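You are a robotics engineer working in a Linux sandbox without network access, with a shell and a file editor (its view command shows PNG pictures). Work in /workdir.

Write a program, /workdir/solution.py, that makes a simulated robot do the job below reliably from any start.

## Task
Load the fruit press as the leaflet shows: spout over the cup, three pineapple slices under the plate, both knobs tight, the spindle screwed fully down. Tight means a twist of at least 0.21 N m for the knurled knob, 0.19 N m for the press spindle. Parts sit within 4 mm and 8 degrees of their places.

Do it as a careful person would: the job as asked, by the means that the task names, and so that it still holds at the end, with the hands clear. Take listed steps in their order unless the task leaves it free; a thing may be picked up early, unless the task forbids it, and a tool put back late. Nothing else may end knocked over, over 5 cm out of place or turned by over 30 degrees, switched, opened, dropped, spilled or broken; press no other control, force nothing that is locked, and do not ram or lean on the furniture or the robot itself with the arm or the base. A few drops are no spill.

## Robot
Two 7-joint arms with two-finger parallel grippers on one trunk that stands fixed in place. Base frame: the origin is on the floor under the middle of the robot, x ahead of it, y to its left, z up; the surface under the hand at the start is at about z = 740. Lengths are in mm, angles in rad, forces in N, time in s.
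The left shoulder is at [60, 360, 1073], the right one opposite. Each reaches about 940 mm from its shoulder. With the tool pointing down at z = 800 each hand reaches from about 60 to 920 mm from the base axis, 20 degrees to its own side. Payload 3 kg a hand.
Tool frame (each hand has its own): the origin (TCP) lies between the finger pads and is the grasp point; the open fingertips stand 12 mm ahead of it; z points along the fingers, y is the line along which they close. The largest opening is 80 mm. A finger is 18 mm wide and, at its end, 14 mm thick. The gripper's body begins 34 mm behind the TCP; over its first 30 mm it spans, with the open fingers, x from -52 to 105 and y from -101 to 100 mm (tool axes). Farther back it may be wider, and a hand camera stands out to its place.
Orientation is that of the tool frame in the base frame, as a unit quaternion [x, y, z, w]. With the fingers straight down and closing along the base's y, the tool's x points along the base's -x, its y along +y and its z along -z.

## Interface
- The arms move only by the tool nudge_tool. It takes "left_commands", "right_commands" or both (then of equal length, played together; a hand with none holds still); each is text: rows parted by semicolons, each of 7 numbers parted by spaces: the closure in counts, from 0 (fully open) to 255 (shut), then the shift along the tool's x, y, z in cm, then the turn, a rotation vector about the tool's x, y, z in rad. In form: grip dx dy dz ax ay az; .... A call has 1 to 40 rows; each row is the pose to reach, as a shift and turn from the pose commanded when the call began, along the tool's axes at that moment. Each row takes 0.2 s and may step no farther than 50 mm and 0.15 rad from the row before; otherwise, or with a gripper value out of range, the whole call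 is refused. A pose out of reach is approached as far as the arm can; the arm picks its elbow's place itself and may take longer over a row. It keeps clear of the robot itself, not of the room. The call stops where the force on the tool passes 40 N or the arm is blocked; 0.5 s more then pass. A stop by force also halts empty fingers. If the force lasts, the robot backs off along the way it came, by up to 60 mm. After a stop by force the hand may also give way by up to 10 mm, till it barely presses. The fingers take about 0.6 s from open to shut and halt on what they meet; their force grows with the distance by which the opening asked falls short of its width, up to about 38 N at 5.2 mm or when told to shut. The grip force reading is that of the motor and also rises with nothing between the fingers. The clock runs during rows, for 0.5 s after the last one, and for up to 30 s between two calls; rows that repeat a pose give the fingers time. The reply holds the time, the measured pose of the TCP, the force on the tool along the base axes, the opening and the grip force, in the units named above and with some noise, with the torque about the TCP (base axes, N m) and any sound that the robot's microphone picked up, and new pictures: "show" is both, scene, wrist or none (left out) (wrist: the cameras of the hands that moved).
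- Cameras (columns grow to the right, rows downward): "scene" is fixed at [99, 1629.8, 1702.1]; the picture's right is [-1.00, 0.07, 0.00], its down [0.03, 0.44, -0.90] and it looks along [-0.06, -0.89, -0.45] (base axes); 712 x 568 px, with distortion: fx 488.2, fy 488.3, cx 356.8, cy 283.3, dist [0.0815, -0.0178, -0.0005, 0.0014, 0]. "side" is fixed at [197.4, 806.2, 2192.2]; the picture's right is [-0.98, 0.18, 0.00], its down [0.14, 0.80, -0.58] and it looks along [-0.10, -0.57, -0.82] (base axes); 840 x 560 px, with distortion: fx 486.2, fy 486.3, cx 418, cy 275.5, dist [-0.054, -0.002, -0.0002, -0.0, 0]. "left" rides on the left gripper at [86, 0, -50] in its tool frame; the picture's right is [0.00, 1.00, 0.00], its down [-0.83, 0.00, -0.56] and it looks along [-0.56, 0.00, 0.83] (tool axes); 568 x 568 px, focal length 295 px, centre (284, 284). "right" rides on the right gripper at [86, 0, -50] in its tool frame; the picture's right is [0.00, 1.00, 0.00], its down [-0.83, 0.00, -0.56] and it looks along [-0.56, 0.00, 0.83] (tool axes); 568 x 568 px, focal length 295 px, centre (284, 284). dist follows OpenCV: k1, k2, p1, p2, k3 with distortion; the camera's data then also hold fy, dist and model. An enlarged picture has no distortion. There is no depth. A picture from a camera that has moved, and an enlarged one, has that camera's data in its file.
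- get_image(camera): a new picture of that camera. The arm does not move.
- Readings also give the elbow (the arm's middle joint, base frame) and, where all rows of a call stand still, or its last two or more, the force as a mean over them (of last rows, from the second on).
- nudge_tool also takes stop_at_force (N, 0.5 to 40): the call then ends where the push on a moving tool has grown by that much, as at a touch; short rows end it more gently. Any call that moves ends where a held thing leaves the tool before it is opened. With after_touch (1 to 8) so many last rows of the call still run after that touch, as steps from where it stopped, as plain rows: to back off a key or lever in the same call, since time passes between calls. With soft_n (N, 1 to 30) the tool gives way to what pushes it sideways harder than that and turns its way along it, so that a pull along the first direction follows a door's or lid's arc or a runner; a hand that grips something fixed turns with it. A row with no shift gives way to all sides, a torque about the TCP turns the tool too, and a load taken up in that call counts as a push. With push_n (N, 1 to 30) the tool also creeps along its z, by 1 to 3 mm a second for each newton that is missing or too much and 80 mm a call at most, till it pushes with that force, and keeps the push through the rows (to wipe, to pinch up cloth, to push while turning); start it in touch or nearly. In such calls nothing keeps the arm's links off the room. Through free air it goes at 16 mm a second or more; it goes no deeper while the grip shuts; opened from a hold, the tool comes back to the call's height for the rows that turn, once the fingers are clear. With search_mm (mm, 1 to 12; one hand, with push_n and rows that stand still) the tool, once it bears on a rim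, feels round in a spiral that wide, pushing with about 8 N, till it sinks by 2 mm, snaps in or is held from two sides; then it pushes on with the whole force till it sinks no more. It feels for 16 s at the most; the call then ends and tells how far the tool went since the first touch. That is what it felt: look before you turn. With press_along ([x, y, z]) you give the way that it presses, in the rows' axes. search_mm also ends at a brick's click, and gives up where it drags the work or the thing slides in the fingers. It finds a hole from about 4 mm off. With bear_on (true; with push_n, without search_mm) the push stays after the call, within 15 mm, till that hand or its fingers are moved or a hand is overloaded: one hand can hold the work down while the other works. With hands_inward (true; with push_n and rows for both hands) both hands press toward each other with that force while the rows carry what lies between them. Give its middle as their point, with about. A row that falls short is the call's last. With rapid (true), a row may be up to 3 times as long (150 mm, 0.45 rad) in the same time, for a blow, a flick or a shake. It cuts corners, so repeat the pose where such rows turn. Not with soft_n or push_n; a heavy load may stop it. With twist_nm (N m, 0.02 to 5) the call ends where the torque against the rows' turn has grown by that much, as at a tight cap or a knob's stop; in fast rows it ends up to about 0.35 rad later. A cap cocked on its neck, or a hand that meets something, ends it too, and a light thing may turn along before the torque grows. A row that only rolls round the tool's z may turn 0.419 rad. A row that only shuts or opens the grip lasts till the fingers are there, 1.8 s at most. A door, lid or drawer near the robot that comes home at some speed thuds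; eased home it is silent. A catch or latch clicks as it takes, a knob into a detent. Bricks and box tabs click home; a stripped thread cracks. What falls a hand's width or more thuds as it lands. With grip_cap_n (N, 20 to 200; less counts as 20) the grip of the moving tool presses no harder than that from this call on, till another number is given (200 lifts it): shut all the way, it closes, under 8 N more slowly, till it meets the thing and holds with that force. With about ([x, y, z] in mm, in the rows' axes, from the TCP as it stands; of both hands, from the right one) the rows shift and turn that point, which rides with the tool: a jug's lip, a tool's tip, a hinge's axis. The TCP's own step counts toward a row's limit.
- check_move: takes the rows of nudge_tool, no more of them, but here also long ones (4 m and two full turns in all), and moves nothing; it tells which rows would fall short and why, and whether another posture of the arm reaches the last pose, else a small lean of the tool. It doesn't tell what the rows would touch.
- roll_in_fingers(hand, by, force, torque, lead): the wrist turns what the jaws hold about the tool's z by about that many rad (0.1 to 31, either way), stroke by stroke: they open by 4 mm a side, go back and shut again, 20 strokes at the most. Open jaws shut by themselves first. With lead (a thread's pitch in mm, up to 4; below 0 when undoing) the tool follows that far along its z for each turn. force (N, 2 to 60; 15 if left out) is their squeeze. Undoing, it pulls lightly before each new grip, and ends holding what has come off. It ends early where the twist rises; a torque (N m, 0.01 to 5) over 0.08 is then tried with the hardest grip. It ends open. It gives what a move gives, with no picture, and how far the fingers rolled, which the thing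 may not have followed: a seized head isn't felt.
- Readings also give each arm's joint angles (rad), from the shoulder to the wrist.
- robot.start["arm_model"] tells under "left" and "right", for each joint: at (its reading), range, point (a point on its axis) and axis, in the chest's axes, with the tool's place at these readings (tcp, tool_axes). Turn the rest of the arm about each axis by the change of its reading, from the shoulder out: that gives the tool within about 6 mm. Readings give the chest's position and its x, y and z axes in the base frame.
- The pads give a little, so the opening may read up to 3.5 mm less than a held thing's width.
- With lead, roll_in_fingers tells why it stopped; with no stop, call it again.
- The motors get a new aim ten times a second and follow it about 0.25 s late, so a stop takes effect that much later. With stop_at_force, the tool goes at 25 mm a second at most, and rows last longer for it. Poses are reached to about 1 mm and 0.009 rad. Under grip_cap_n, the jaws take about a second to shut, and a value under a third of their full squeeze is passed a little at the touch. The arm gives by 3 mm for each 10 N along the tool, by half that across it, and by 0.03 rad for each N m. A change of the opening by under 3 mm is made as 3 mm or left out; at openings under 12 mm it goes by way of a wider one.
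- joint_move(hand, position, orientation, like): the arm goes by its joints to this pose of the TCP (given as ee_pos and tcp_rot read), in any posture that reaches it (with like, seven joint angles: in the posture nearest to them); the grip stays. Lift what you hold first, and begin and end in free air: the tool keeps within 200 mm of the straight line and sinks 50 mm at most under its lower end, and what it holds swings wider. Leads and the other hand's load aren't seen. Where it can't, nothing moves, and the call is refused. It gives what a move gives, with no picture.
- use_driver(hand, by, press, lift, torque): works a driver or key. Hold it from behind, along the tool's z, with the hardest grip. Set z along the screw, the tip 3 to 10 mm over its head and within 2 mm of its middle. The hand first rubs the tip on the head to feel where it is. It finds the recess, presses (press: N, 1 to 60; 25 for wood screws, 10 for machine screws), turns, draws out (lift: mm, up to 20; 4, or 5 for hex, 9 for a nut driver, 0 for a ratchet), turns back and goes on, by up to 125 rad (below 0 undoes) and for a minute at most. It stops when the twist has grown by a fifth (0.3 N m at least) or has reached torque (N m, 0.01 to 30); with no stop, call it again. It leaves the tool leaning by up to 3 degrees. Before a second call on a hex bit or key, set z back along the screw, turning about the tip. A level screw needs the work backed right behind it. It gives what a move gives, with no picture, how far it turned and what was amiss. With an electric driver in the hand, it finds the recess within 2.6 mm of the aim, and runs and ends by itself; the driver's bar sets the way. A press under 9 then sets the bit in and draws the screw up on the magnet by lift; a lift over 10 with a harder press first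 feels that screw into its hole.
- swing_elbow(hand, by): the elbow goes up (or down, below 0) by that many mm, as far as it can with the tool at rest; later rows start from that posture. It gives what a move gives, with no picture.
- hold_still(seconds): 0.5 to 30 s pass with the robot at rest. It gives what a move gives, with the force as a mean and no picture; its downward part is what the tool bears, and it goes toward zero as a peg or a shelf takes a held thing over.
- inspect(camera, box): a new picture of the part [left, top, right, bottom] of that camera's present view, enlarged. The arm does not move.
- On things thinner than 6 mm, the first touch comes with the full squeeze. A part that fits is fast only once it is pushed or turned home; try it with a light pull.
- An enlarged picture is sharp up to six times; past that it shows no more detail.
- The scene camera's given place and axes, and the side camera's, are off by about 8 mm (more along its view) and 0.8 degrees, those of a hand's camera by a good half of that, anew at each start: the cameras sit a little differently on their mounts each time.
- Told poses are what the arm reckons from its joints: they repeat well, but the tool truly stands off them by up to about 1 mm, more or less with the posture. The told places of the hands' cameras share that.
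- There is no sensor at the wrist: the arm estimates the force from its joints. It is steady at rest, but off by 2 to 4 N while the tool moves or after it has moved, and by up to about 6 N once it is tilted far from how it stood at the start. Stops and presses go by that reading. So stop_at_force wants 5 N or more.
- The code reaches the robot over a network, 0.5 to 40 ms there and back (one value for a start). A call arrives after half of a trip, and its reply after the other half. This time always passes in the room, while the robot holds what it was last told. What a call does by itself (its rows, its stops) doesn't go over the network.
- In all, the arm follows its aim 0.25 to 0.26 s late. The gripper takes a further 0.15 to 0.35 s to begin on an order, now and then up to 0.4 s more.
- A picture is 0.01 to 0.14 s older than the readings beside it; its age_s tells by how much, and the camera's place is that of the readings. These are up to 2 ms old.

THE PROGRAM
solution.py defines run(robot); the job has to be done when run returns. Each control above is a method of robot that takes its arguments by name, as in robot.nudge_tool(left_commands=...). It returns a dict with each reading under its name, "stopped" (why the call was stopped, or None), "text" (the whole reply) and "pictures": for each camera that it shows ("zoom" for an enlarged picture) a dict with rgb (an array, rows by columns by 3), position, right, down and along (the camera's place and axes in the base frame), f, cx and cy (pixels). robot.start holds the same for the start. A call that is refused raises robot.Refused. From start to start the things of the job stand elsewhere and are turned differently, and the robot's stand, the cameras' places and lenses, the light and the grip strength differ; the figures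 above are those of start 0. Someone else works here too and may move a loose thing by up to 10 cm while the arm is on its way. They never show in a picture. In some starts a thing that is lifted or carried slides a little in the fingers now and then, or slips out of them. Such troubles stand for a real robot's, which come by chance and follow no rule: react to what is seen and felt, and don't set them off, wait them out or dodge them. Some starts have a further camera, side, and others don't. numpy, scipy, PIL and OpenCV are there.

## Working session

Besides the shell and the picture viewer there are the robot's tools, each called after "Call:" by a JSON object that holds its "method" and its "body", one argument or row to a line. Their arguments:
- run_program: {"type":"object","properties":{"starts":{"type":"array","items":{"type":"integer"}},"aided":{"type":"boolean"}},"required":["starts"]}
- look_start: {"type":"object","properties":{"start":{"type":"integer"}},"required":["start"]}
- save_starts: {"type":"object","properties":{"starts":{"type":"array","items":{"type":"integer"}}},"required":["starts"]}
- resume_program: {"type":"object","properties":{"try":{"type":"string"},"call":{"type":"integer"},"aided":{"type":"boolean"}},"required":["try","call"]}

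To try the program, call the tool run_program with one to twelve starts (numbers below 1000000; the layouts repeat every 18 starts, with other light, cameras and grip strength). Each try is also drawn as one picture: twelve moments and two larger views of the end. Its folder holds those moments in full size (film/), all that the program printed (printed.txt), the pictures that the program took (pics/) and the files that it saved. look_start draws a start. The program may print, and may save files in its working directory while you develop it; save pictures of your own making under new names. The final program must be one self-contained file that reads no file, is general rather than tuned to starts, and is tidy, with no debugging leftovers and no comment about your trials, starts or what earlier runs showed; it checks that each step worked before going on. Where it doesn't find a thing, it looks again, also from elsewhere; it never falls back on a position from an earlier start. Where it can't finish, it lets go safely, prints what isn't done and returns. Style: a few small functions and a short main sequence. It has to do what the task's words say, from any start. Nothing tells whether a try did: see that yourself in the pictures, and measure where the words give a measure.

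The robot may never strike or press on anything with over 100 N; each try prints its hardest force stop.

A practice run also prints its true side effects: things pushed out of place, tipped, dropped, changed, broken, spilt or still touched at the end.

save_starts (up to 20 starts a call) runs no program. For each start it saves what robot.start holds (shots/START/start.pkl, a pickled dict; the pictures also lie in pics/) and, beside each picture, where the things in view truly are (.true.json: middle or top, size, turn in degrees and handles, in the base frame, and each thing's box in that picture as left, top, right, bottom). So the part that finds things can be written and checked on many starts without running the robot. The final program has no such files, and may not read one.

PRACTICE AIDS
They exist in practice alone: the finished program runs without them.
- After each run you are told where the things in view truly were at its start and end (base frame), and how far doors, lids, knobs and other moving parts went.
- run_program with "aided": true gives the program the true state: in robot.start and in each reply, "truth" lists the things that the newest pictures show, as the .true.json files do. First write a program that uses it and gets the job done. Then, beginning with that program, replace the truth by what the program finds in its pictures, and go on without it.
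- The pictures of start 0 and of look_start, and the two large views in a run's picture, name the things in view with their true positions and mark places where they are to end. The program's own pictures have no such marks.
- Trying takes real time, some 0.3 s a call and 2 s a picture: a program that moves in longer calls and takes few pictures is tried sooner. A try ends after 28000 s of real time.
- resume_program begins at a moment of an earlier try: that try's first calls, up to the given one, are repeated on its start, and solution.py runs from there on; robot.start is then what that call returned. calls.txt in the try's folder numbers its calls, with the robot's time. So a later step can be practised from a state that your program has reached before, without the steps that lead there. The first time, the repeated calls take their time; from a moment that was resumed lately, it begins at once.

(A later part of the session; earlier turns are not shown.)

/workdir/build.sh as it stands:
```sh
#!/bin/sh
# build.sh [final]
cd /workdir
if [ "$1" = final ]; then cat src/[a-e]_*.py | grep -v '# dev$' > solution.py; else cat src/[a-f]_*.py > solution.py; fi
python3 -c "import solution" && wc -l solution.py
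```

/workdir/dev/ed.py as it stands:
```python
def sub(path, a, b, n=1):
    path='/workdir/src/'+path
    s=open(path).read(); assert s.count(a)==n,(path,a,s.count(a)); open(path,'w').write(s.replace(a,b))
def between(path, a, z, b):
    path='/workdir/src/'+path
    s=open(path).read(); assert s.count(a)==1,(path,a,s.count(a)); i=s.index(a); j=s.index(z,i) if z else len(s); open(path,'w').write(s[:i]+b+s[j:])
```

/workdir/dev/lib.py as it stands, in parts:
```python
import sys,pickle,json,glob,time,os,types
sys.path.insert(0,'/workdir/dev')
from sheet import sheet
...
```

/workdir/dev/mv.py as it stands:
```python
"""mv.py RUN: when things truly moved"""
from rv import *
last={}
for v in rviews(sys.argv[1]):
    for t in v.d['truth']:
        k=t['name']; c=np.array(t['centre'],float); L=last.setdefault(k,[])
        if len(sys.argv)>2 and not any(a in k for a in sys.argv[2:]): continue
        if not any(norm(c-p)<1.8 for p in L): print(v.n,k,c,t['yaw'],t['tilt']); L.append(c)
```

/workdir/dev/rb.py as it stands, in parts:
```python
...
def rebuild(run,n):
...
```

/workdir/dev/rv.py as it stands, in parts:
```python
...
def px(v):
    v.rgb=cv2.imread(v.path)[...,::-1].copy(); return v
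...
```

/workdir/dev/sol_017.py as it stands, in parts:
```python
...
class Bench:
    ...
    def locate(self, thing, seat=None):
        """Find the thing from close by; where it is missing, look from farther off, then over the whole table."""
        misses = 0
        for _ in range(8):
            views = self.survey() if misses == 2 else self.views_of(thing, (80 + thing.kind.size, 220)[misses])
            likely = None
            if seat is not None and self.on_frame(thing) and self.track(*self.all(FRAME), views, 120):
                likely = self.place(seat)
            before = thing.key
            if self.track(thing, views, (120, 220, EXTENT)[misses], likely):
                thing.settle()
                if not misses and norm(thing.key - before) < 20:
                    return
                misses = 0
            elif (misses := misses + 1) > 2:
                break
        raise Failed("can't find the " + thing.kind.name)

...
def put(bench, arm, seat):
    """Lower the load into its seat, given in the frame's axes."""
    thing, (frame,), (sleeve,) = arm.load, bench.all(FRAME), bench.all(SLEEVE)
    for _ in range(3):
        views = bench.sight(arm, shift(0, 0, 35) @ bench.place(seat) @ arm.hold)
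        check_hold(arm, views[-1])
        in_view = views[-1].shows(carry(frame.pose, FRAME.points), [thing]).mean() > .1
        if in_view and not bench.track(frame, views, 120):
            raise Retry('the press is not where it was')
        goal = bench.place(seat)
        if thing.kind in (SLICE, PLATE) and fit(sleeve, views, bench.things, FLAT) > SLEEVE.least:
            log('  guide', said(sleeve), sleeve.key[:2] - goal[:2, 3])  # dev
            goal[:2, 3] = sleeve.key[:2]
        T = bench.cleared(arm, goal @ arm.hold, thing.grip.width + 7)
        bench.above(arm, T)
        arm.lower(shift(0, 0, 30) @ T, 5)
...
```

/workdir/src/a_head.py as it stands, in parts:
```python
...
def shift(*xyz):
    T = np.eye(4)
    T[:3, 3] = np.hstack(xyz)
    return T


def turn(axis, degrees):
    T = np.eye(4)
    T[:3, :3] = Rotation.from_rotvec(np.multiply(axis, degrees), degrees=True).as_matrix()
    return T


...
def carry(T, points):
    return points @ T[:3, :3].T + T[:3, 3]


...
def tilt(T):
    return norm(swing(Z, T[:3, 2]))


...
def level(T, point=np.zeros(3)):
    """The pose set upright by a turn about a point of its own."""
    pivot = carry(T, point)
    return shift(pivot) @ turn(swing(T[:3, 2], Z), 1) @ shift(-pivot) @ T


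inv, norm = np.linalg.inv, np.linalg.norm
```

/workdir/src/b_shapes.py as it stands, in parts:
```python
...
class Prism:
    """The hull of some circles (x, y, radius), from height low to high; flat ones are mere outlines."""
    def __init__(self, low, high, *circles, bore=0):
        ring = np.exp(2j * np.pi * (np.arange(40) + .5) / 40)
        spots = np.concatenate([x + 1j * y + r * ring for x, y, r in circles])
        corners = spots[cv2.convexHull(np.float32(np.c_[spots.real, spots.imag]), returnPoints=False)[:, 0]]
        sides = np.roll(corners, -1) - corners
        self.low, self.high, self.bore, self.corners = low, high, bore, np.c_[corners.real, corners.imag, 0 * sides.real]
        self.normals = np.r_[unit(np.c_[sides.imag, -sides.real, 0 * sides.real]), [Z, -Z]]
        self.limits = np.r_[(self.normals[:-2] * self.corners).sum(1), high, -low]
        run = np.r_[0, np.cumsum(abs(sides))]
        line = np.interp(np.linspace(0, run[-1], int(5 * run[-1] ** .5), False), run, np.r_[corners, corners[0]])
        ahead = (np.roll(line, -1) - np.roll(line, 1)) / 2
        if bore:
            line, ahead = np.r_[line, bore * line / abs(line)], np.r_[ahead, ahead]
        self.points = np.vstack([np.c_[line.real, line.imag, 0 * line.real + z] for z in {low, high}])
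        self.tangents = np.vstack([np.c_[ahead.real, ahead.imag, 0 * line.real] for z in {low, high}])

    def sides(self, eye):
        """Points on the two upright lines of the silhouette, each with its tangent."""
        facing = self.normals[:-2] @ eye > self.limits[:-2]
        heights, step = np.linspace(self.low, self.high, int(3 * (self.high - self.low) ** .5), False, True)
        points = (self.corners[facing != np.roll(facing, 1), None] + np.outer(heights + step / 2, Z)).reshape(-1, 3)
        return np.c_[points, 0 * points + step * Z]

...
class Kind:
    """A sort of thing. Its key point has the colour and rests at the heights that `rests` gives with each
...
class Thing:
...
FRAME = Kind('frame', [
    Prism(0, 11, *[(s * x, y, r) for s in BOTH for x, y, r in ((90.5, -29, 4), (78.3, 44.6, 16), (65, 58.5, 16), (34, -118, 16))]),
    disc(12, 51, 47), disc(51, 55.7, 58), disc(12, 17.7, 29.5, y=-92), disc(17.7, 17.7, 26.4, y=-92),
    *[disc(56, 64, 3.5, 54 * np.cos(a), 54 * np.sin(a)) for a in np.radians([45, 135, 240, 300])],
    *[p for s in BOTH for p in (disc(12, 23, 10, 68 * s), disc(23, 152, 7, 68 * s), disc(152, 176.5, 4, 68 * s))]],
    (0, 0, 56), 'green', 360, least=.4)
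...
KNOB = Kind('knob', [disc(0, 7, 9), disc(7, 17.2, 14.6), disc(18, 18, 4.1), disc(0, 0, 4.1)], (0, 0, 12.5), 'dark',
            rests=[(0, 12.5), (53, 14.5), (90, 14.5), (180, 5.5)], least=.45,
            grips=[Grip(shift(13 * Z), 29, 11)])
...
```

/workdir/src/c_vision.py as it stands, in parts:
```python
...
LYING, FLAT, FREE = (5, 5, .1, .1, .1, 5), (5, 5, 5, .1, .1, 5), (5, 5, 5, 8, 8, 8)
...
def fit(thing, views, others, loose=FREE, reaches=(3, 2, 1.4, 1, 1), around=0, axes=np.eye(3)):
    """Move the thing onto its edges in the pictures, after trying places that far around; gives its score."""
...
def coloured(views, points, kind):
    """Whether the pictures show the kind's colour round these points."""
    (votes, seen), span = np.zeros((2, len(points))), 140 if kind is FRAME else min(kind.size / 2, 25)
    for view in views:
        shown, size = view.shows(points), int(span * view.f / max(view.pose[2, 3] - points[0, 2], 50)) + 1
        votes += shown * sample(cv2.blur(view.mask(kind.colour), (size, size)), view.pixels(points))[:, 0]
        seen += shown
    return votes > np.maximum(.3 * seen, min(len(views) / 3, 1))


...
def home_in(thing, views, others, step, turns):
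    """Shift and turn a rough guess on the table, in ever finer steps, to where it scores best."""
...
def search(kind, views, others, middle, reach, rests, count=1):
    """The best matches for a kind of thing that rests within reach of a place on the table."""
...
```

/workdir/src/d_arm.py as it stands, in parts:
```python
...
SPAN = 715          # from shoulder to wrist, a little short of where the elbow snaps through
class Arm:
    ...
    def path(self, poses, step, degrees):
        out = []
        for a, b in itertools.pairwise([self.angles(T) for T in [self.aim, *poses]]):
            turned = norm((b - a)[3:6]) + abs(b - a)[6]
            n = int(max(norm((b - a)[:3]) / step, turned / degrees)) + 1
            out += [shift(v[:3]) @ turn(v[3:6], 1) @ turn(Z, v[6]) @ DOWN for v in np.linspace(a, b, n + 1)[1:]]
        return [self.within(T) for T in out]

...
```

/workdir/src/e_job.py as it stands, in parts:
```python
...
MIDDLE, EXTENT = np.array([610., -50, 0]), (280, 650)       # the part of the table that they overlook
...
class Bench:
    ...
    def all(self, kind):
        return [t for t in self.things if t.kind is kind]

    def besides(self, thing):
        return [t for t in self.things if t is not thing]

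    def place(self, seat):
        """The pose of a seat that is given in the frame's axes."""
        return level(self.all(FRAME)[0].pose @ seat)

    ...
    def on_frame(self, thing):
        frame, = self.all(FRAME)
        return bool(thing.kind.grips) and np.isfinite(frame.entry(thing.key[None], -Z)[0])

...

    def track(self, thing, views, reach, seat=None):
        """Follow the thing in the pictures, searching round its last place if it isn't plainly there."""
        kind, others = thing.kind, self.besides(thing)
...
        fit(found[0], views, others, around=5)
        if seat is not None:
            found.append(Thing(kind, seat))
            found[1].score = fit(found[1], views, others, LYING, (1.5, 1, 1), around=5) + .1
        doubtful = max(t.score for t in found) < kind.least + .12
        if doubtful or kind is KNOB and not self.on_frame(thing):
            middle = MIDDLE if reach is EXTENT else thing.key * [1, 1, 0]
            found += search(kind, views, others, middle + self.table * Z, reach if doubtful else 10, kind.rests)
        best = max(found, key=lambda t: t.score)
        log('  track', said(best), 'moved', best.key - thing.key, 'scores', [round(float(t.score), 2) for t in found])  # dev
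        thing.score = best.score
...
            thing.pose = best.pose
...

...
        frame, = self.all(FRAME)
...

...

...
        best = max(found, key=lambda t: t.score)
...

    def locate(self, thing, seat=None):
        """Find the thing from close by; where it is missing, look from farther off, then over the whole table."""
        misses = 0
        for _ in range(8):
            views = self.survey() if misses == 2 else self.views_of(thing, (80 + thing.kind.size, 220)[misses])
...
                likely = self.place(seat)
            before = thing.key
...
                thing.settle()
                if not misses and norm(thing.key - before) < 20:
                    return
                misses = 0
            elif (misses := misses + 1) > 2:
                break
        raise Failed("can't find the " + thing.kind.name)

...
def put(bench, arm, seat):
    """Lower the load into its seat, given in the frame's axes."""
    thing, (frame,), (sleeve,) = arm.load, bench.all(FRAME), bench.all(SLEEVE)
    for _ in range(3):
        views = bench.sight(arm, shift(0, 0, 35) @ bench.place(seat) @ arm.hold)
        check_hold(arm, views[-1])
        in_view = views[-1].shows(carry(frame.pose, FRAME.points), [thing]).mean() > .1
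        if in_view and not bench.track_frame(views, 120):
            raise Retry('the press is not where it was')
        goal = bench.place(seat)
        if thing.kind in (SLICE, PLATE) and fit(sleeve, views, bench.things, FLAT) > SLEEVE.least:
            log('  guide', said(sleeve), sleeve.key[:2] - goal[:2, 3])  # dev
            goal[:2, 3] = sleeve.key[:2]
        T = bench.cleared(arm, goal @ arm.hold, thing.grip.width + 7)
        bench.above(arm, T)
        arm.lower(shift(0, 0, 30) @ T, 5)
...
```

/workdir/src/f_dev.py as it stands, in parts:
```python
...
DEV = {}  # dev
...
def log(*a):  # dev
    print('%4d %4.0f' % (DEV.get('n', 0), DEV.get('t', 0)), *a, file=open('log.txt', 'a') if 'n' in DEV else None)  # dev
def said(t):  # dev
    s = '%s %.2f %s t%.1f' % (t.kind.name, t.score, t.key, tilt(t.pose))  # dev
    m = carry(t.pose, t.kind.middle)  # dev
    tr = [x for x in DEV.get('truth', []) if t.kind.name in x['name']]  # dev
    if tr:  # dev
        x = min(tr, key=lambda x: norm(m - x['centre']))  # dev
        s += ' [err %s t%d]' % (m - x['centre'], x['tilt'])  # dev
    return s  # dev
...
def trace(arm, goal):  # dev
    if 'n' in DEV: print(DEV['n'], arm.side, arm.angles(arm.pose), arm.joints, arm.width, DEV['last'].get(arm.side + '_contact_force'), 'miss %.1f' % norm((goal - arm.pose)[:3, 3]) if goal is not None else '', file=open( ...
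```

```bash
cd /workdir
cat > /tmp/e5.py <<'E'
import sys; sys.path.insert(0,'/workdir/dev')
from ed import *
between('e_job.py','    def track(self, thing, views, reach, seat=None):','    def locate(','''    def track(self, thing, views, reach, seat=None):
        """Follow the thing in the pictures, searching round its last place if it isn't plainly there."""
        kind, others = thing.kind, self.besides(thing)
        found = [Thing(kind, thing.pose)]
        fit(found[0], views, others, around=5)
        if seat is not None:
            found.append(Thing(kind, seat))
            found[1].score = fit(found[1], views, others, LYING, (1.5, 1, 1), around=5) + .1
        doubtful = max(t.score for t in found) < kind.least + .12
        if doubtful or kind is KNOB and not self.on_frame(thing):
            middle = MIDDLE if reach is EXTENT else thing.key * [1, 1, 0]
            found += search(kind, views, others, middle + self.table * Z, reach if doubtful else 10, kind.rests)
        best = max(found, key=lambda t: t.score)
        log('  track', said(best), 'moved', best.key - thing.key, 'scores', [round(float(t.score), 2) for t in found])  # dev
        thing.score = best.score
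        if best.score >= kind.least:
            thing.pose = best.pose
        return best.score >= kind.least

    def track_frame(self, views, reach):
        """Follow the frame, and with it the things that stand on it."""
        frame, = self.all(FRAME)
        riders = [t for t in self.things if self.on_frame(t) and all(t is not arm.load for arm in self.arms)]
        others, old = [t for t in self.besides(frame) if t not in riders], level(frame.pose, FRAME.key)

        def carried(pose):
            return [Thing(t.kind, level(pose, FRAME.key) @ inv(old) @ t.pose) for t in riders]

        found = [Thing(FRAME, old)]
        if fit(found[0], views, others + riders, around=5) < FRAME.least + .1:
            middle = MIDDLE if reach is EXTENT else frame.key * [1, 1, 0]
            for guess in search(FRAME, views, others, middle + self.table * Z, reach, FRAME.rests):
                fit(guess, views, others + carried(guess.pose), around=5)
                found.append(guess)
        best = max(found, key=lambda t: t.score)
        log('  track', said(best), 'moved', best.key - frame.key, 'scores', [round(float(t.score), 2) for t in found])  # dev
        frame.score = best.score
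        if best.score >= FRAME.least:
            for rider, moved in zip(riders, carried(best.pose)):
                rider.pose = moved.pose
            frame.pose = best.pose
        return best.score >= FRAME.least

''')
sub('e_job.py','''            likely = None
            if seat is not None and self.on_frame(thing) and self.track(*self.all(FRAME), views, 120):
                likely = self.place(seat)
            before = thing.key
            if self.track(thing, views, (120, 220, EXTENT)[misses], likely):
''','''            reach, likely = (120, 220, EXTENT)[misses], None
            if seat is not None and self.on_frame(thing) and self.track_frame(views, reach):
                likely = self.place(seat)
            before = thing.key
            if self.track_frame(views, reach) if thing.kind is FRAME else self.track(thing, views, reach, likely):
''')
sub('e_job.py','not bench.track(frame, views, 120)','not bench.track_frame(views, 120)')
E
python3 /tmp/e5.py && ./build.sh && cat > /tmp/t.py <<'E'
import sys; sys.path.insert(0,'/workdir/dev')
from rb import *
import re
rng=np.random.default_rng(1)
for run in sys.argv[1:]:
  ns=[int(l.split()[0]) for l in open(f'/workdir/runs/{run}/log.txt') if 'track frame' in l]
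  for n in sorted(set(ns))[::2]:
    b,V=rebuild(run,n); W=[px(v) for v in V if v.n<=n][-2:]; f,=b.all(FRAME); DEV['truth']=W[-1].d['truth']
    ld=W[-1].d['load']
    if ld is not None:
        nm,p=W[-1].d['things'][ld]; b.arms[0].load=[t for t in b.things if t.kind.name==nm and np.allclose(t.pose,p)][0]
    a=rng.uniform(0,360); d=rng.uniform(10,100); D=shift(f.key+d*turn(Z,a)[:3,0])@turn(Z,rng.uniform(-15,15))@shift(-f.key)
    for t in [t for t in b.things if t is f or b.on_frame(t) and t is not b.arms[0].load]: t.pose=D@t.pose
    t0=time.time(); print(n,'%3d'%d,'load' if ld is not None else '    ',end=' '); b.track_frame(W,120)
E
OMP_NUM_THREADS=1 python3 /tmp/t.py 019_start11 019_start15 | sed 's/  */ /g' | cut -c1-150
```

```text
1263 solution.py
52 95 0 0 track frame 0.70 [ 754.02 -107.01 796.36] t0.1 [err [ 0.23 -1.48 -0.43] t0] moved [98.7 5.5 -3.06] scores [0.01, 0.7]
90 38 0 0 track frame 0.67 [ 753.62 -106.69 796.71] t0.2 [err [-0.14 -1.15 -0.05] t0] moved [-36.11 10.31 0.52] scores [0.07, 0.67]
127 46 0 0 track frame 0.62 [ 753.92 -106.57 796.13] t0.0 [err [ 0.18 -1.2 -0.63] t0] moved [-21.71 40.31 0.55] scores [0.03, 0.62]
176 77 0 0 track frame 0.48 [ 755.1 -106.81 796.61] t0.5 [err [ 1.69 -2.5 0.12] t0] moved [-74.94 -13.53 0.75] scores [0.04, 0.48]
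213 80 0 0 track frame -0.03 [718.05 -36.36 796.63] t0.2 [err [-35.72 72.06 -0.23] t0] moved [ 3.01 -0.95 0.17] scores [-0.03]
277 22 0 0 track frame 0.15 [ 735.77 -105.58 795.74] t0.2 [err [-17.95 1.57 -1.01] t0] moved [ 3.06 -5.27 -0.37] scores [0.15]
351 33 load 0 0 track frame 0.09 [ 709.63 -175.59 797.17] t0.7 [err [ 6.22 -91.42 0.18] t0] moved [ -54.13 -101.23 0.95] scores [0.08, 0.09]
400 53 load 0 0 track frame 0.11 [ 701.01 -115.01 797.68] t0.2 [err [ -0.18 -28.12 0.92] t0] moved [-42.93 -60.45 1.83] scores [0.02, 0.11]
434 75 load 0 0 track frame 0.46 [ 754.84 -106.67 796.44] t0.0 [err [ 1.1 -0.73 -0.3 ] t0] moved [-72.17 17.82 0.6 ] scores [-0.01, 0.46]
468 24 load 0 0 track frame 0.28 [717.28 -83.01 797.28] t0.8 [err [-32.87 36.96 0.63] t0] moved [-32.43 -0.69 0.61] scores [0.06, 0.28]
501 20 0 0 track frame 0.20 [ 821.95 -151.73 797.1 ] t0.2 [err [ 93.47 -25.93 0.27] t0] moved [ 87.91 -43.51 0.68] scores [0.1, 0.2]
517 65 0 0 track frame 0.60 [756.1 -96.32 796.7 ] t0.2 [err [-0.69 -0.35 -0.09] t0] moved [-9.14 74.09 0.27] scores [0.05, 0.6]
546 57 load 0 0 track frame 0.62 [757.23 -96.64 795.6 ] t0.1 [err [ 0.54 -0.27 -1.09] t0] moved [-55.64 -13.62 -0.83] scores [-0.02, 0.62]
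579 67 0 0 track frame 0.64 [756.85 -97.35 795.38] t0.2 [err [ 0.07 -1.03 -1.4 ] t0] moved [-62.98 -25.81 -0.69] scores [0.0, 0.64]
647 33 0 0 track frame 0.07 [ 735.42 -115.72 798.2 ] t0.7 [err [-20.76 -24.24 1.65] t0] moved [5.22 0.67 0.91] scores [0.07]
53 55 0 0 track frame 0.69 [647.65 2.86 795.7 ] t0.1 [err [ 0.01 0.57 -1.11] t0] moved [56.08 3.33 -3.84] scores [0.05, 0.69]
92 83 0 0 track frame 0.66 [647.3 2.93 795.83] t0.1 [err [-0.28 0.61 -0.94] t0] moved [-50.18 -67.29 -0. ] scores [-0.04, 0.66]
127 27 0 0 track frame 0.65 [647.57 2.51 796.41] t0.1 [err [ 0.02 0.35 -0.31] t0] moved [-6.14 26.11 0.53] scores [0.07, 0.65]
163 17 0 0 track frame 0.16 [648.62 19.01 796. ] t0.2 [err [ 2.17 11.26 -0.77] t0] moved [-5. 0.17 0.29] scores [0.16, 0.16]
197 88 0 0 track frame 0.04 [705.8 -61.29 795.93] t0.3 [err [ 58.09 -63.06 -0.9 ] t0] moved [0.96 4.15 0.35] scores [0.04]
233 10 0 0 track frame 0.33 [640.8 1.61 795.98] t0.2 [err [-6.25 -3.45 -0.7 ] t0] moved [ -4.9 -11.63 0.4 ] scores [0.24, 0.33]
270 85 0 0 track frame -0.03 [636.26 -84.66 796.01] t0.2 [err [-11.47 -83.61 -0.72] t0] moved [ 4.96 -3.76 0.28] scores [-0.03]
306 67 load 0 0 track frame 0.07 [628.04 -1.16 797.56] t0.3 [err [ 33.75 -18.37 0.68] t0] moved [-34.19 -69.71 1.86] scores [0.05, 0.07]
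340 23 load 0 0 track frame 0.14 [626.33 49.63 795.34] t1.2 [err [-0.56 22.75 -0.96] t0] moved [-44.04 52.28 -0.64] scores [0.1, 0.14]
374 48 load 0 0 track frame 0.12 [748.42 -5.67 796.38] t0.4 [err [108.49 15.71 -0.54] t0] moved [63.22 20.96 0.34] scores [0.06, 0.12]
409 70 0 0 track frame 0.22 [647.04 3.26 797.95] t0.8 [err [ 1.52 -7.21 1.15] t0] moved [-70.2 -10.55 2.36] scores [0.07, 0.22]
446 89 0 0 track frame 0.64 [647.19 3.02 796.09] t0.3 [err [-0.42 0.55 -0.72] t0] moved [-41.76 79.09 0.57] scores [-0.03, 0.64]
489 79 load 0 0 track frame 0.01 [645.23 86.89 795.99] t0.3 [err [-2.65 89.1 -0.9 ] t0] moved [-4.2 4.58 0.66] scores [0.01]
522 15 0 0 track frame 0.47 [647.63 2.81 798.3 ] t0.3 [err [-0.07 0.62 1.43] t0] moved [-8.01 13.81 0.53] scores [0.12, 0.47]
```

```bash
cd /workdir && cat > /tmp/e6.py <<'E'
import sys; sys.path.insert(0,'/workdir/dev')
from ed import *
sub('c_vision.py',"    (votes, seen), span = np.zeros((2, len(points))), 140 if kind is FRAME else min(kind.size / 2, 25)\n","    (votes, seen), span = np.zeros((2, len(points))), min(kind.size / 2, 25)\n")
sub('b_shapes.py','''        self.low, self.high, self.bore, self.corners = low, high, bore, np.c_[corners.real, corners.imag, 0 * sides.real]
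''','''        self.low, self.high, self.circles, self.bore = low, high, circles, bore
        self.corners = np.c_[corners.real, corners.imag, 0 * sides.real]
''')
sub('b_shapes.py','''    def sides(self, eye):''','''    def placed(self, T):
        """A copy at the upright pose T; only one that stays on the axis keeps its bore."""
        circles = [(*carry(T, np.array([x, y, 0]))[:2], r) for x, y, r in self.circles]
        return Prism(self.low + T[2, 3], self.high + T[2, 3], *circles, bore=self.bore * (norm(T[:2, 3]) < 5))

    def sides(self, eye):''')
sub('e_job.py','''            for guess in search(FRAME, views, others, middle + self.table * Z, reach, FRAME.rests):
                fit(guess, views, others + carried(guess.pose), around=5)
                found.append(guess)
''','''            prisms = [p.placed(inv(old) @ t.pose) for t in riders if tilt(t.pose) < 10 for p in t.kind.prisms]
            whole = Kind('loaded frame', FRAME.prisms + prisms, FRAME.key, period=360)
            for guess in search(whole, views, others, middle + self.table * Z, reach, whole.rests):
                found.append(Thing(FRAME, level(guess.pose, FRAME.key)))
                fit(found[-1], views, others + carried(guess.pose))
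''')
E
python3 /tmp/e6.py && ./build.sh && time OMP_NUM_THREADS=1 python3 /tmp/t.py 019_start11 019_start15 | sed 's/  */ /g' | cut -c1-150
```

```text
1271 solution.py
52 95 0 0 track frame 0.70 [ 754.02 -107.01 796.37] t0.1 [err [ 0.23 -1.49 -0.42] t0] moved [98.7 5.51 -3.06] scores [0.01, 0.7]
90 38 0 0 track frame 0.67 [ 753.63 -106.69 796.71] t0.2 [err [-0.13 -1.15 -0.05] t0] moved [-36.11 10.32 0.52] scores [0.07, 0.67]
127 46 0 0 track frame 0.61 [ 754. -106.56 796.13] t0.0 [err [ 0.23 -1.18 -0.64] t0] moved [-21.64 40.33 0.56] scores [0.03, 0.61]
176 77 0 0 track frame 0.61 [ 754.07 -106.59 796.18] t0.0 [err [ 0.32 -1.25 -0.57] t0] moved [-75.97 -13.32 0.33] scores [0.04, 0.61]
213 80 0 0 track frame 0.63 [ 753.97 -106.72 796.3 ] t0.1 [err [ 0.16 -1.28 -0.51] t0] moved [ 38.92 -71.31 -0.17] scores [-0.03, 0.63]
277 22 0 0 track frame 0.64 [ 753.81 -106.47 796.33] t0.1 [err [ 0.01 -1.07 -0.46] t0] moved [21.09 -6.15 0.22] scores [0.15, 0.64]
351 33 load 0 0 track frame 0.10 [ 753.41 -106.22 795.88] t0.2 [err [48.36 22.69 -0.86] t0] moved [-10.34 -31.86 -0.34] scores [0.08, 0.1]
400 53 load 0 0 track frame 0.54 [ 754.02 -106.5 796.25] t0.1 [err [ 0.32 -1.58 -0.48] t0] moved [ 10.08 -51.94 0.39] scores [0.02, 0.54]
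434 75 load 0 0 track frame 0.04 [ 741.61 -134.98 797.22] t0.1 [err [32.04 -2.91 0.42] t0] moved [-85.4 -10.49 1.38] scores [-0.01, 0.04]
468 24 load 0 0 track frame 0.31 [ 753.19 -105.96 795.84] t0.3 [err [58.33 5.23 -0.77] t0] moved [ 3.48 -23.64 -0.83] scores [0.06, 0.31]
501 20 0 0 track frame 0.11 [ 722.32 -112.74 797.04] t0.4 [err [-34.29 -17.1 0.42] t0] moved [-11.72 -4.53 0.62] scores [0.1, 0.11]
517 65 0 0 track frame 0.60 [756.22 -96.31 796.56] t0.2 [err [-0.51 -0.25 -0.18] t0] moved [-9.01 74.1 0.14] scores [0.05, 0.6]
546 57 load 0 0 track frame 0.41 [ 758.79 -100.28 797.03] t0.2 [err [ 2.05 -2.04 0.21] t0] moved [-54.08 -17.26 0.6 ] scores [-0.02, 0.41]
579 67 0 0 track frame 0.64 [756.86 -97.36 795.44] t0.2 [err [ 0.08 -1.03 -1.34] t0] moved [-62.97 -25.81 -0.64] scores [0.0, 0.64]
647 33 0 0 track frame 0.52 [757.26 -98.09 797.29] t0.2 [err [ 0.38 -1.68 0.41] t0] moved [27.06 18.31 -0.01] scores [0.07, 0.52]
53 55 0 0 track frame 0.69 [647.65 2.85 795.71] t0.1 [err [ 0.01 0.57 -1.1 ] t0] moved [56.08 3.33 -3.83] scores [0.05, 0.69]
92 83 0 0 track frame 0.66 [647.28 2.94 795.83] t0.1 [err [-0.31 0.61 -0.95] t0] moved [-50.2 -67.28 -0.01] scores [-0.04, 0.66]
127 27 0 0 track frame 0.65 [647.57 2.51 796.41] t0.0 [err [ 0.01 0.34 -0.31] t0] moved [-6.14 26.11 0.53] scores [0.07, 0.65]
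163 17 0 0 track frame 0.33 [647.18 5.28 797.05] t0.3 [err [-0.23 0.66 0.13] t0] moved [ -6.45 -13.56 1.35] scores [0.16, 0.33]
197 88 0 0 track frame 0.65 [647.56 2.61 795.84] t0.1 [err [ 0.02 0.42 -0.87] t0] moved [-57.29 68.04 0.25] scores [0.04, 0.65]
233 10 0 0 track frame 0.65 [647.59 2.71 795.94] t0.0 [err [ 0.03 0.52 -0.79] t0] moved [ 1.9 -10.53 0.36] scores [0.24, 0.65]
270 85 0 0 track frame 0.65 [647.48 2.54 795.75] t0.1 [err [-0.05 0.37 -0.96] t0] moved [16.19 83.44 0.02] scores [-0.03, 0.65]
306 67 load 0 0 track frame 0.27 [647.29 2.78 795.97] t0.2 [err [ 0.46 -3.06 -0.67] t0] moved [-14.94 -65.77 0.27] scores [0.05, 0.27]
340 23 load 0 0 track frame 0.10 [665.31 -3.52 795.99] t0.2 [err [17.6 -5.52 -0.86] t0] moved [-5.06 -0.87 0. ] scores [0.1, 0.01]
374 48 load 0 0 track frame 0.17 [666.43 9.57 797.67] t0.2 [err [20.58 0.34 0.99] t0] moved [-18.77 36.2 1.63] scores [0.06, 0.17]
409 70 0 0 track frame 0.62 [647.53 2.78 795.69] t0.2 [err [-0.06 0.6 -1.07] t0] moved [-69.71 -11.04 0.1 ] scores [0.07, 0.62]
446 89 0 0 track frame 0.64 [647.31 3.29 795.42] t0.3 [err [-0.26 0.81 -1.35] t0] moved [-41.64 79.37 -0.1 ] scores [-0.03, 0.64]
489 79 load 0 0 track frame 0.59 [647.21 2.62 795.65] t0.1 [err [-0.32 0.56 -1.05] t0] moved [ -2.22 -79.69 0.31] scores [0.01, 0.59]
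522 15 0 0 track frame 0.47 [647.6 2.88 798.01] t0.3 [err [-0.12 0.74 1.14] t0] moved [-8.03 13.88 0.25] scores [0.12, 0.47]
real	1m51.433s
user	1m50.994s
sys	0m0.426s
```

```bash
cd /workdir && cat > /tmp/e7.py <<'E'
import sys; sys.path.insert(0,'/workdir/dev')
from ed import *
sub('e_job.py','''                found.append(Thing(FRAME, level(guess.pose, FRAME.key)))
                fit(found[-1], views, others + carried(guess.pose))
''','''                found.append(Thing(FRAME, shift(guess.key - frame.key) @ old))
                home_in(found[-1], views, others + carried(found[-1].pose), 6, range(-180, 180, 5))
                fit(found[-1], views, others + carried(found[-1].pose))
''')
E
python3 /tmp/e7.py && ./build.sh && time OMP_NUM_THREADS=1 python3 /tmp/t.py 019_start11 019_start15 | sed 's/  */ /g' | cut -c1-150 | awk '{printf "%s:%s ", $1, $0 ~ /load/ ? "L" $8 : $7}'
```

```text
1272 solution.py
52:0.70 90:0.67 127:0.62 176:0.61 213:0.63 277:0.64 351:L0.49 400:L0.59 434:L0.04 468:L0.53 501:0.10 517:0.60 546:L0.62 579:0.64 647:0.49 53:0.69 92:0.66 127:0.65 163:0.62 197:0.65 233:0.65 270:0.65 306:L0.62 340:L0.60 374:L0.18 409:0.62 446:0.64 489:L0.53 522:0.47 
real	2m7.319s
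user	2m6.829s
sys	0m0.473s
```

Call:
{"method": "run_program", "body": {
  "starts": [24,28,8,9,12,13,16,29],
  "aided": true
}}

```text
start 24: the program ran to its end; ended at 1268 s after 536 calls; force stops 0; side effects: none; picture: runs/020_start24/film.png
truly, at the start (base frame, mm): fruit press frame middle [717.0, -3.0, 829.0], turned 174.0 degrees; juice cup middle [704.0, 332.0, 764.0], turned -157.0 degrees; spouted juice pan middle [756.0, 204.0, 755.0], turned -91.0 degrees; perforated sleeve middle [770.0, 434.0, 775.0], turned 59.0 degrees; pineapple slice middle [546.0, 274.0, 748.0], turned -171.0 degrees; pineapple slice middle [545.0, 397.0, 748.0], turned -158.0 degrees; pineapple slice middle [633.0, 171.0, 752.0], turned 143.0 degrees; press plate middle [609.0, -287.0, 761.0], turned 87.0 degrees; press crossbar middle [700.0, -255.0, 770.0], turned -90.0 degrees; knurled knob middle [784.0, -327.0, 759.0], turned -142.0 degrees; knurled knob middle [675.0, -386.0, 751.0], turned 49.0 degrees; press spindle middle [807.0, -220.0, 762.0], turned -81.0 degrees; press parts board middle [700.0, -255.0, 765.0], turned -90.0 degrees; red press tray middle [720.0, 263.0, 745.0], turned -91.0 degrees
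truly, at the end (base frame, mm): fruit press frame middle [717.0, -3.0, 829.0], turned 174.0 degrees; juice cup middle [722.0, 59.0, 772.0], turned -174.0 degrees; spouted juice pan middle [716.0, -18.0, 807.0], turned 174.0 degrees; perforated sleeve middle [713.0, -32.0, 835.0], turned 49.0 degrees; pineapple slice middle [711.0, -33.0, 829.0], turned -168.0 degrees; pineapple slice middle [711.0, -33.0, 846.0], turned -171.0 degrees; pineapple slice middle [713.0, -32.0, 812.0], turned -135.0 degrees; press plate middle [712.0, -32.0, 866.0], turned 83.0 degrees; press crossbar middle [713.0, -33.0, 902.0], turned 175.0 degrees; knurled knob middle [782.0, -40.0, 915.0], turned -137.0 degrees; knurled knob middle [646.0, -26.0, 915.0], turned 77.0 degrees; press spindle middle [713.0, -33.0, 924.0], turned -103.0 degrees

start 28: the program ran to its end; ended at 1329 s after 568 calls; force stops 0; side effects: none; picture: runs/020_start28/film.png
truly, at the start (base frame, mm): fruit press frame middle [667.0, -108.0, 829.0], turned -83.0 degrees; juice cup middle [677.0, 331.0, 760.0], turned -55.0 degrees; spouted juice pan middle [700.0, 105.0, 755.0], turned -90.0 degrees; perforated sleeve middle [738.0, 213.0, 779.0], turned -90.0 degrees; pineapple slice middle [584.0, 168.0, 752.0], turned 5.0 degrees; pineapple slice middle [478.0, 154.0, 748.0], turned -93.0 degrees; pineapple slice middle [591.0, 77.0, 752.0], turned 10.0 degrees; press plate middle [502.0, -347.0, 751.0], turned -4.0 degrees; press crossbar middle [650.0, -355.0, 770.0], turned -90.0 degrees; knurled knob middle [754.0, -260.0, 759.0], turned -163.0 degrees; knurled knob middle [578.0, -350.0, 759.0], turned 107.0 degrees; press spindle middle [809.0, -347.0, 757.0],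 turned 2.0 degrees; press parts board middle [650.0, -355.0, 765.0], turned -90.0 degrees; red press tray middle [663.0, 163.0, 745.0], turned -90.0 degrees; fruit press leaflet middle [922.0, -159.0, 873.0], turned -88.0 degrees
truly, at the end (base frame, mm): fruit press frame middle [667.0, -108.0, 829.0], turned -84.0 degrees; juice cup middle [604.0, -115.0, 772.0], turned -30.0 degrees; spouted juice pan middle [683.0, -107.0, 807.0], turned -83.0 degrees; perforated sleeve middle [698.0, -105.0, 835.0], turned -95.0 degrees; pineapple slice middle [698.0, -106.0, 829.0], turned 7.0 degrees; pineapple slice middle [697.0, -105.0, 846.0], turned -134.0 degrees; pineapple slice middle [698.0, -105.0, 812.0], turned -13.0 degrees; press plate middle [698.0, -105.0, 866.0], turned 22.0 degrees; press crossbar middle [698.0, -106.0, 902.0], turned -84.0 degrees; knurled knob middle [689.0, -38.0, 915.0], turned 165.0 degrees; knurled knob middle [705.0, -173.0, 915.0], turned 120.0 degrees; press spindle middle [698.0, -106.0, 924.0], turned -12.0 degrees; press parts board middle [650.0, -355.0, 765.0], turned -90.0 degrees

start 8: the program ran to its end; ended at 1272 s after 529 calls; force stops 0; side effects: none; picture: runs/020_start8/film.png
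truly, at the start (base frame, mm): fruit press frame middle [600.0, -50.0, 829.0], turned -90.0 degrees; juice cup middle [681.0, 295.0, 764.0], turned -43.0 degrees; spouted juice pan middle [647.0, 157.0, 755.0], turned -90.0 degrees; perforated sleeve middle [672.0, 384.0, 775.0], turned -87.0 degrees; pineapple slice middle [557.0, 292.0, 752.0], turned -157.0 degrees; pineapple slice middle [366.0, 317.0, 748.0], turned -103.0 degrees; pineapple slice middle [538.0, 129.0, 752.0], turned 10.0 degrees; press plate middle [532.0, -451.0, 757.0], turned -123.0 degrees; press crossbar middle [596.0, -309.0, 770.0], turned -92.0 degrees; knurled knob middle [720.0, -191.0, 751.0], turned -62.0 degrees; knurled knob middle [433.0, -400.0, 749.0], turned 178.0 degrees; press spindle middle [544.0, -205.0, 765.0], turned 88.0 degrees; red press tray middle [610.0, 215.0, 745.0], turned -90.0 degrees; press parts board middle [596.0, -309.0, 765.0], turned -92.0 degrees; fruit press leaflet middle [871.0, -66.0, 873.0], turned -91.0 degrees
truly, at the end (base frame, mm): fruit press frame middle [600.0, -50.0, 829.0], turned -90.0 degrees; juice cup middle [539.0, -50.0, 772.0], turned -26.0 degrees; spouted juice pan middle [616.0, -49.0, 807.0], turned -89.0 degrees; perforated sleeve middle [631.0, -48.0, 835.0], turned -125.0 degrees; pineapple slice middle [631.0, -50.0, 829.0], turned -179.0 degrees; pineapple slice middle [629.0, -49.0, 846.0], turned -110.0 degrees; pineapple slice middle [631.0, -50.0, 812.0], turned -7.0 degrees; press plate middle [631.0, -50.0, 866.0], turned -76.0 degrees; press crossbar middle [631.0, -50.0, 902.0], turned -90.0 degrees; knurled knob middle [630.0, 18.0, 915.0], turned -23.0 degrees; knurled knob middle [630.0, -118.0,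 915.0], turned -160.0 degrees; press spindle middle [631.0, -50.0, 924.0], turned -121.0 degrees; press parts board middle [596.0, -309.0, 765.0], turned -92.0 degrees
knob: something is in the way; trying again

start 9: the program ran to its end; ended at 1403 s after 590 calls; force stops 0; side effects: none; picture: runs/020_start9/film.png
truly, at the start (base frame, mm): fruit press frame middle [604.0, -150.0, 829.0], turned -90.0 degrees; juice cup middle [673.0, 269.0, 760.0], turned -114.0 degrees; spouted juice pan middle [647.0, 57.0, 755.0], turned -90.0 degrees; perforated sleeve middle [685.0, 165.0, 779.0], turned -90.0 degrees; pineapple slice middle [555.0, 195.0, 752.0], turned 100.0 degrees; pineapple slice middle [577.0, 285.0, 748.0], turned 169.0 degrees; pineapple slice middle [528.0, 60.0, 752.0], turned -16.0 degrees; press plate middle [434.0, -446.0, 751.0], turned -147.0 degrees; press crossbar middle [618.0, -404.0, 770.0], turned -83.0 degrees; knurled knob middle [524.0, -373.0, 759.0], turned 154.0 degrees; knurled knob middle [563.0, -525.0, 759.0], turned -128.0 degrees; press spindle middle [671.0, -351.0, 767.0], turned -131.0 degrees; press parts board middle [618.0, -404.0, 765.0], turned -83.0 degrees; fruit press leaflet middle [864.0, -167.0, 873.0], turned -91.0 degrees; red press tray middle [610.0, 115.0, 745.0], turned -90.0 degrees
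truly, at the end (base frame, mm): fruit press frame middle [604.0, -150.0, 829.0], turned -90.0 degrees; juice cup middle [541.0, -149.0, 772.0], turned -85.0 degrees; spouted juice pan middle [620.0, -151.0, 807.0], turned -91.0 degrees; perforated sleeve middle [635.0, -150.0, 835.0], turned -94.0 degrees; pineapple slice middle [633.0, -149.0, 829.0], turned 100.0 degrees; pineapple slice middle [635.0, -150.0, 846.0], turned 165.0 degrees; pineapple slice middle [636.0, -149.0, 812.0], turned -35.0 degrees; press plate middle [635.0, -150.0, 866.0], turned -119.0 degrees; press crossbar middle [635.0, -151.0, 902.0], turned -91.0 degrees; knurled knob middle [635.0, -83.0, 915.0], turned 163.0 degrees; knurled knob middle [634.0, -219.0, 915.0], turned -113.0 degrees; press spindle middle [635.0, -151.0, 924.0], turned -106.0 degrees; press parts board middle [618.0, -404.0, 765.0], turned -83.0 degrees
spindle: the press is not where it was; trying again

start 12: the program ran to its end; ended at 1336 s after 579 calls; force stops 0; side effects: none; picture: runs/020_start12/film.png
truly, at the start (base frame, mm): fruit press frame middle [587.0, -56.0, 829.0], turned 91.0 degrees; juice cup middle [588.0, 301.0, 764.0], turned -67.0 degrees; spouted juice pan middle [648.0, 157.0, 755.0], turned -90.0 degrees; perforated sleeve middle [685.0, 265.0, 779.0], turned -90.0 degrees; pineapple slice middle [427.0, 336.0, 748.0], turned -46.0 degrees; pineapple slice middle [372.0, 190.0, 748.0], turned -31.0 degrees; pineapple slice middle [522.0, 134.0, 752.0], turned 70.0 degrees; press plate middle [501.0, -323.0, 761.0], turned -43.0 degrees; press crossbar middle [600.0, -305.0, 770.0], turned -90.0 degrees; knurled knob middle [479.0, -196.0, 751.0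], turned 38.0 degrees; knurled knob middle [455.0, -425.0, 749.0], turned -100.0 degrees; press spindle middle [661.0, -236.0, 767.0], turned 154.0 degrees; press parts board middle [600.0, -305.0, 765.0], turned -90.0 degrees; red press tray middle [610.0, 215.0, 745.0], turned -90.0 degrees; fruit press leaflet middle [867.0, -82.0, 873.0], turned -90.0 degrees
truly, at the end (base frame, mm): fruit press frame middle [587.0, -56.0, 829.0], turned 91.0 degrees; juice cup middle [649.0, -56.0, 772.0], turned -30.0 degrees; spouted juice pan middle [572.0, -57.0, 807.0], turned 91.0 degrees; perforated sleeve middle [557.0, -57.0, 835.0], turned -107.0 degrees; pineapple slice middle [557.0, -57.0, 846.0], turned -89.0 degrees; pineapple slice middle [557.0, -56.0, 829.0], turned -56.0 degrees; pineapple slice middle [557.0, -57.0, 812.0], turned 55.0 degrees; press plate middle [557.0, -57.0, 866.0], turned -15.0 degrees; press crossbar middle [556.0, -56.0, 902.0], turned 91.0 degrees; knurled knob middle [557.0, -125.0, 915.0], turned 87.0 degrees; knurled knob middle [556.0, 11.0, 915.0], turned -64.0 degrees; press spindle middle [556.0, -56.0, 924.0], turned -85.0 degrees; press parts board middle [600.0, -305.0, 765.0], turned -90.0 degrees

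start 13: the program ran to its end; ended at 1398 s after 626 calls; force stops 0; side effects: none; picture: runs/020_start13/film.png
truly, at the start (base frame, mm): fruit press frame middle [609.0, -6.0, 829.0], turned -96.0 degrees; juice cup middle [679.0, 363.0, 764.0], turned -85.0 degrees; spouted juice pan middle [714.0, 218.0, 755.0], turned -85.0 degrees; perforated sleeve middle [742.0, 329.0, 779.0], turned -85.0 degrees; pineapple slice middle [589.0, 432.0, 748.0], turned 129.0 degrees; pineapple slice middle [491.0, 272.0, 748.0], turned -56.0 degrees; pineapple slice middle [608.0, 180.0, 752.0], turned 15.0 degrees; press plate middle [484.0, -289.0, 751.0], turned 50.0 degrees; press crossbar middle [632.0, -261.0, 770.0], turned -86.0 degrees; knurled knob middle [559.0, -204.0, 759.0], turned -48.0 degrees; knurled knob middle [556.0, -404.0, 754.0], turned -5.0 degrees; press spindle middle [715.0, -205.0, 762.0], turned 175.0 degrees; press parts board middle [632.0, -261.0, 765.0], turned -86.0 degrees; red press tray middle [672.0, 272.0, 745.0], turned -85.0 degrees
truly, at the end (base frame, mm): fruit press frame middle [609.0, -6.0, 829.0], turned -96.0 degrees; juice cup middle [547.0, 1.0, 772.0], turned -82.0 degrees; spouted juice pan middle [625.0, -8.0, 807.0], turned -96.0 degrees; perforated sleeve middle [638.0, -9.0, 835.0], turned -118.0 degrees; pineapple slice middle [641.0, -11.0, 846.0], turned 97.0 degrees; pineapple slice middle [640.0, -10.0, 829.0], turned -93.0 degrees; pineapple slice middle [640.0, -9.0, 812.0], turned 2.0 degrees; press plate middle [638.0, -9.0, 866.0], turned 76.0 degrees; press crossbar middle [639.0, -9.0, 902.0], turned -96.0 degrees; knurled knob middle [646.0, 58.0, 915.0], turned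 -61.0 degrees; knurled knob middle [631.0, -77.0, 915.0], turned -118.0 degrees; press spindle middle [639.0, -9.0, 924.0], turned -88.0 degrees
plate: stopped in row 4 (right hand): the held thing left the tool; the commanded pose is now the measured one; trying again
spindle: it doesn't go in; trying again

start 16: the program ran to its end; ended at 382 s after 282 calls; force stops 4, the hardest at 40 N; side effects: none; picture: runs/020_start16/film.png
truly, at the start (base frame, mm): fruit press frame middle [723.0, -53.0, 829.0], turned -93.0 degrees; juice cup middle [766.0, 381.0, 760.0], turned 159.0 degrees; spouted juice pan middle [748.0, 157.0, 755.0], turned -90.0 degrees; perforated sleeve middle [745.0, 278.0, 779.0], turned 14.0 degrees; pineapple slice middle [465.0, 228.0, 748.0], turned 108.0 degrees; pineapple slice middle [548.0, 382.0, 748.0], turned 89.0 degrees; pineapple slice middle [638.0, 129.0, 752.0], turned 10.0 degrees; press plate middle [691.0, -445.0, 757.0], turned 174.0 degrees; press crossbar middle [700.0, -305.0, 770.0], turned -90.0 degrees; knurled knob middle [787.0, -243.0, 759.0], turned -177.0 degrees; knurled knob middle [566.0, -423.0, 749.0], turned -30.0 degrees; press spindle middle [780.0, -372.0, 767.0], turned -26.0 degrees; red press tray middle [710.0, 215.0, 745.0], turned -90.0 degrees; press parts board middle [700.0, -305.0, 765.0], turned -90.0 degrees
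truly, at the end (base frame, mm): fruit press frame middle [723.0, -53.0, 829.0], turned -93.0 degrees; juice cup middle [661.0, -51.0, 772.0], turned 169.0 degrees; spouted juice pan middle [748.0, 157.0, 755.0], turned -90.0 degrees; perforated sleeve middle [697.0, 262.0, 779.0], turned 15.0 degrees; pineapple slice middle [465.0, 228.0, 748.0], turned 108.0 degrees; pineapple slice middle [548.0, 382.0, 748.0], turned 89.0 degrees; pineapple slice middle [638.0, 129.0, 752.0], turned 10.0 degrees; press plate middle [691.0, -445.0, 757.0], turned 174.0 degrees; press crossbar middle [700.0, -305.0, 770.0], turned -90.0 degrees; knurled knob middle [787.0, -243.0, 759.0], turned -177.0 degrees; knurled knob middle [566.0, -423.0, 749.0], turned -30.0 degrees; press spindle middle [780.0, -372.0, 767.0], turned -26.0 degrees
pan: something is in the way; trying again
pan: something is in the way; trying again
pan: something is in the way; trying again
pan: something is in the way; trying again
pan: something is in the way; trying again
pan: something is in the way; trying again
pan: something is in the way; trying again
pan: something is in the way; trying again
pan: something is in the way; trying again
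pan: something is in the way; trying again
Stopped: the pan is not in place. Not done: pan, sleeve, slices, plate, crossbar, knobs, spindle.

start 29: the program ran to its end; ended at 1452 s after 645 calls; force stops 0; side effects: none; picture: runs/020_start29/film.png
truly, at the start (base frame, mm): fruit press frame middle [724.0, -107.0, 829.0], turned -89.0 degrees; juice cup middle [735.0, 244.0, 764.0], turned -85.0 degrees; spouted juice pan middle [771.0, 99.0, 755.0], turned -85.0 degrees; perforated sleeve middle [798.0, 209.0, 779.0], turned -85.0 degrees; pineapple slice middle [656.0, 211.0, 752.0], turned 125.0 degrees; pineapple slice middle [522.0, 188.0, 748.0], turned 126.0 degrees; pineapple slice middle [664.0, 61.0, 752.0], turned 15.0 degrees; press plate middle [607.0, -352.0, 761.0], turned 175.0 degrees; press crossbar middle [700.0, -355.0, 770.0], turned -90.0 degrees; knurled knob middle [786.0, -249.0, 759.0], turned -118.0 degrees; knurled knob middle [588.0, -502.0, 749.0], turned 60.0 degrees; press spindle middle [763.0, -464.0, 762.0], turned 113.0 degrees; press parts board middle [700.0, -355.0, 765.0], turned -90.0 degrees; red press tray middle [728.0, 153.0, 745.0], turned -85.0 degrees; fruit press leaflet middle [975.0, -130.0, 873.0], turned -91.0 degrees
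truly, at the end (base frame, mm): fruit press frame middle [724.0, -107.0, 829.0], turned -89.0 degrees; juice cup middle [662.0, -108.0, 772.0], turned -59.0 degrees; spouted juice pan middle [739.0, -105.0, 807.0], turned -89.0 degrees; perforated sleeve middle [754.0, -104.0, 835.0], turned -132.0 degrees; pineapple slice middle [754.0, -107.0, 829.0], turned 125.0 degrees; pineapple slice middle [754.0, -107.0, 846.0], turned 103.0 degrees; pineapple slice middle [756.0, -107.0, 812.0], turned 12.0 degrees; press plate middle [754.0, -105.0, 866.0], turned -171.0 degrees; press crossbar middle [754.0, -106.0, 902.0], turned -89.0 degrees; knurled knob middle [752.0, -38.0, 915.0], turned -118.0 degrees; knurled knob middle [755.0, -174.0, 915.0], turned 51.0 degrees; press spindle middle [754.0, -106.0, 924.0], turned -114.0 degrees
knob: stopped in row 4 (right hand): the held thing left the tool; the commanded pose is now the measured one; trying again
spindle: the press is not where it was; trying again
```

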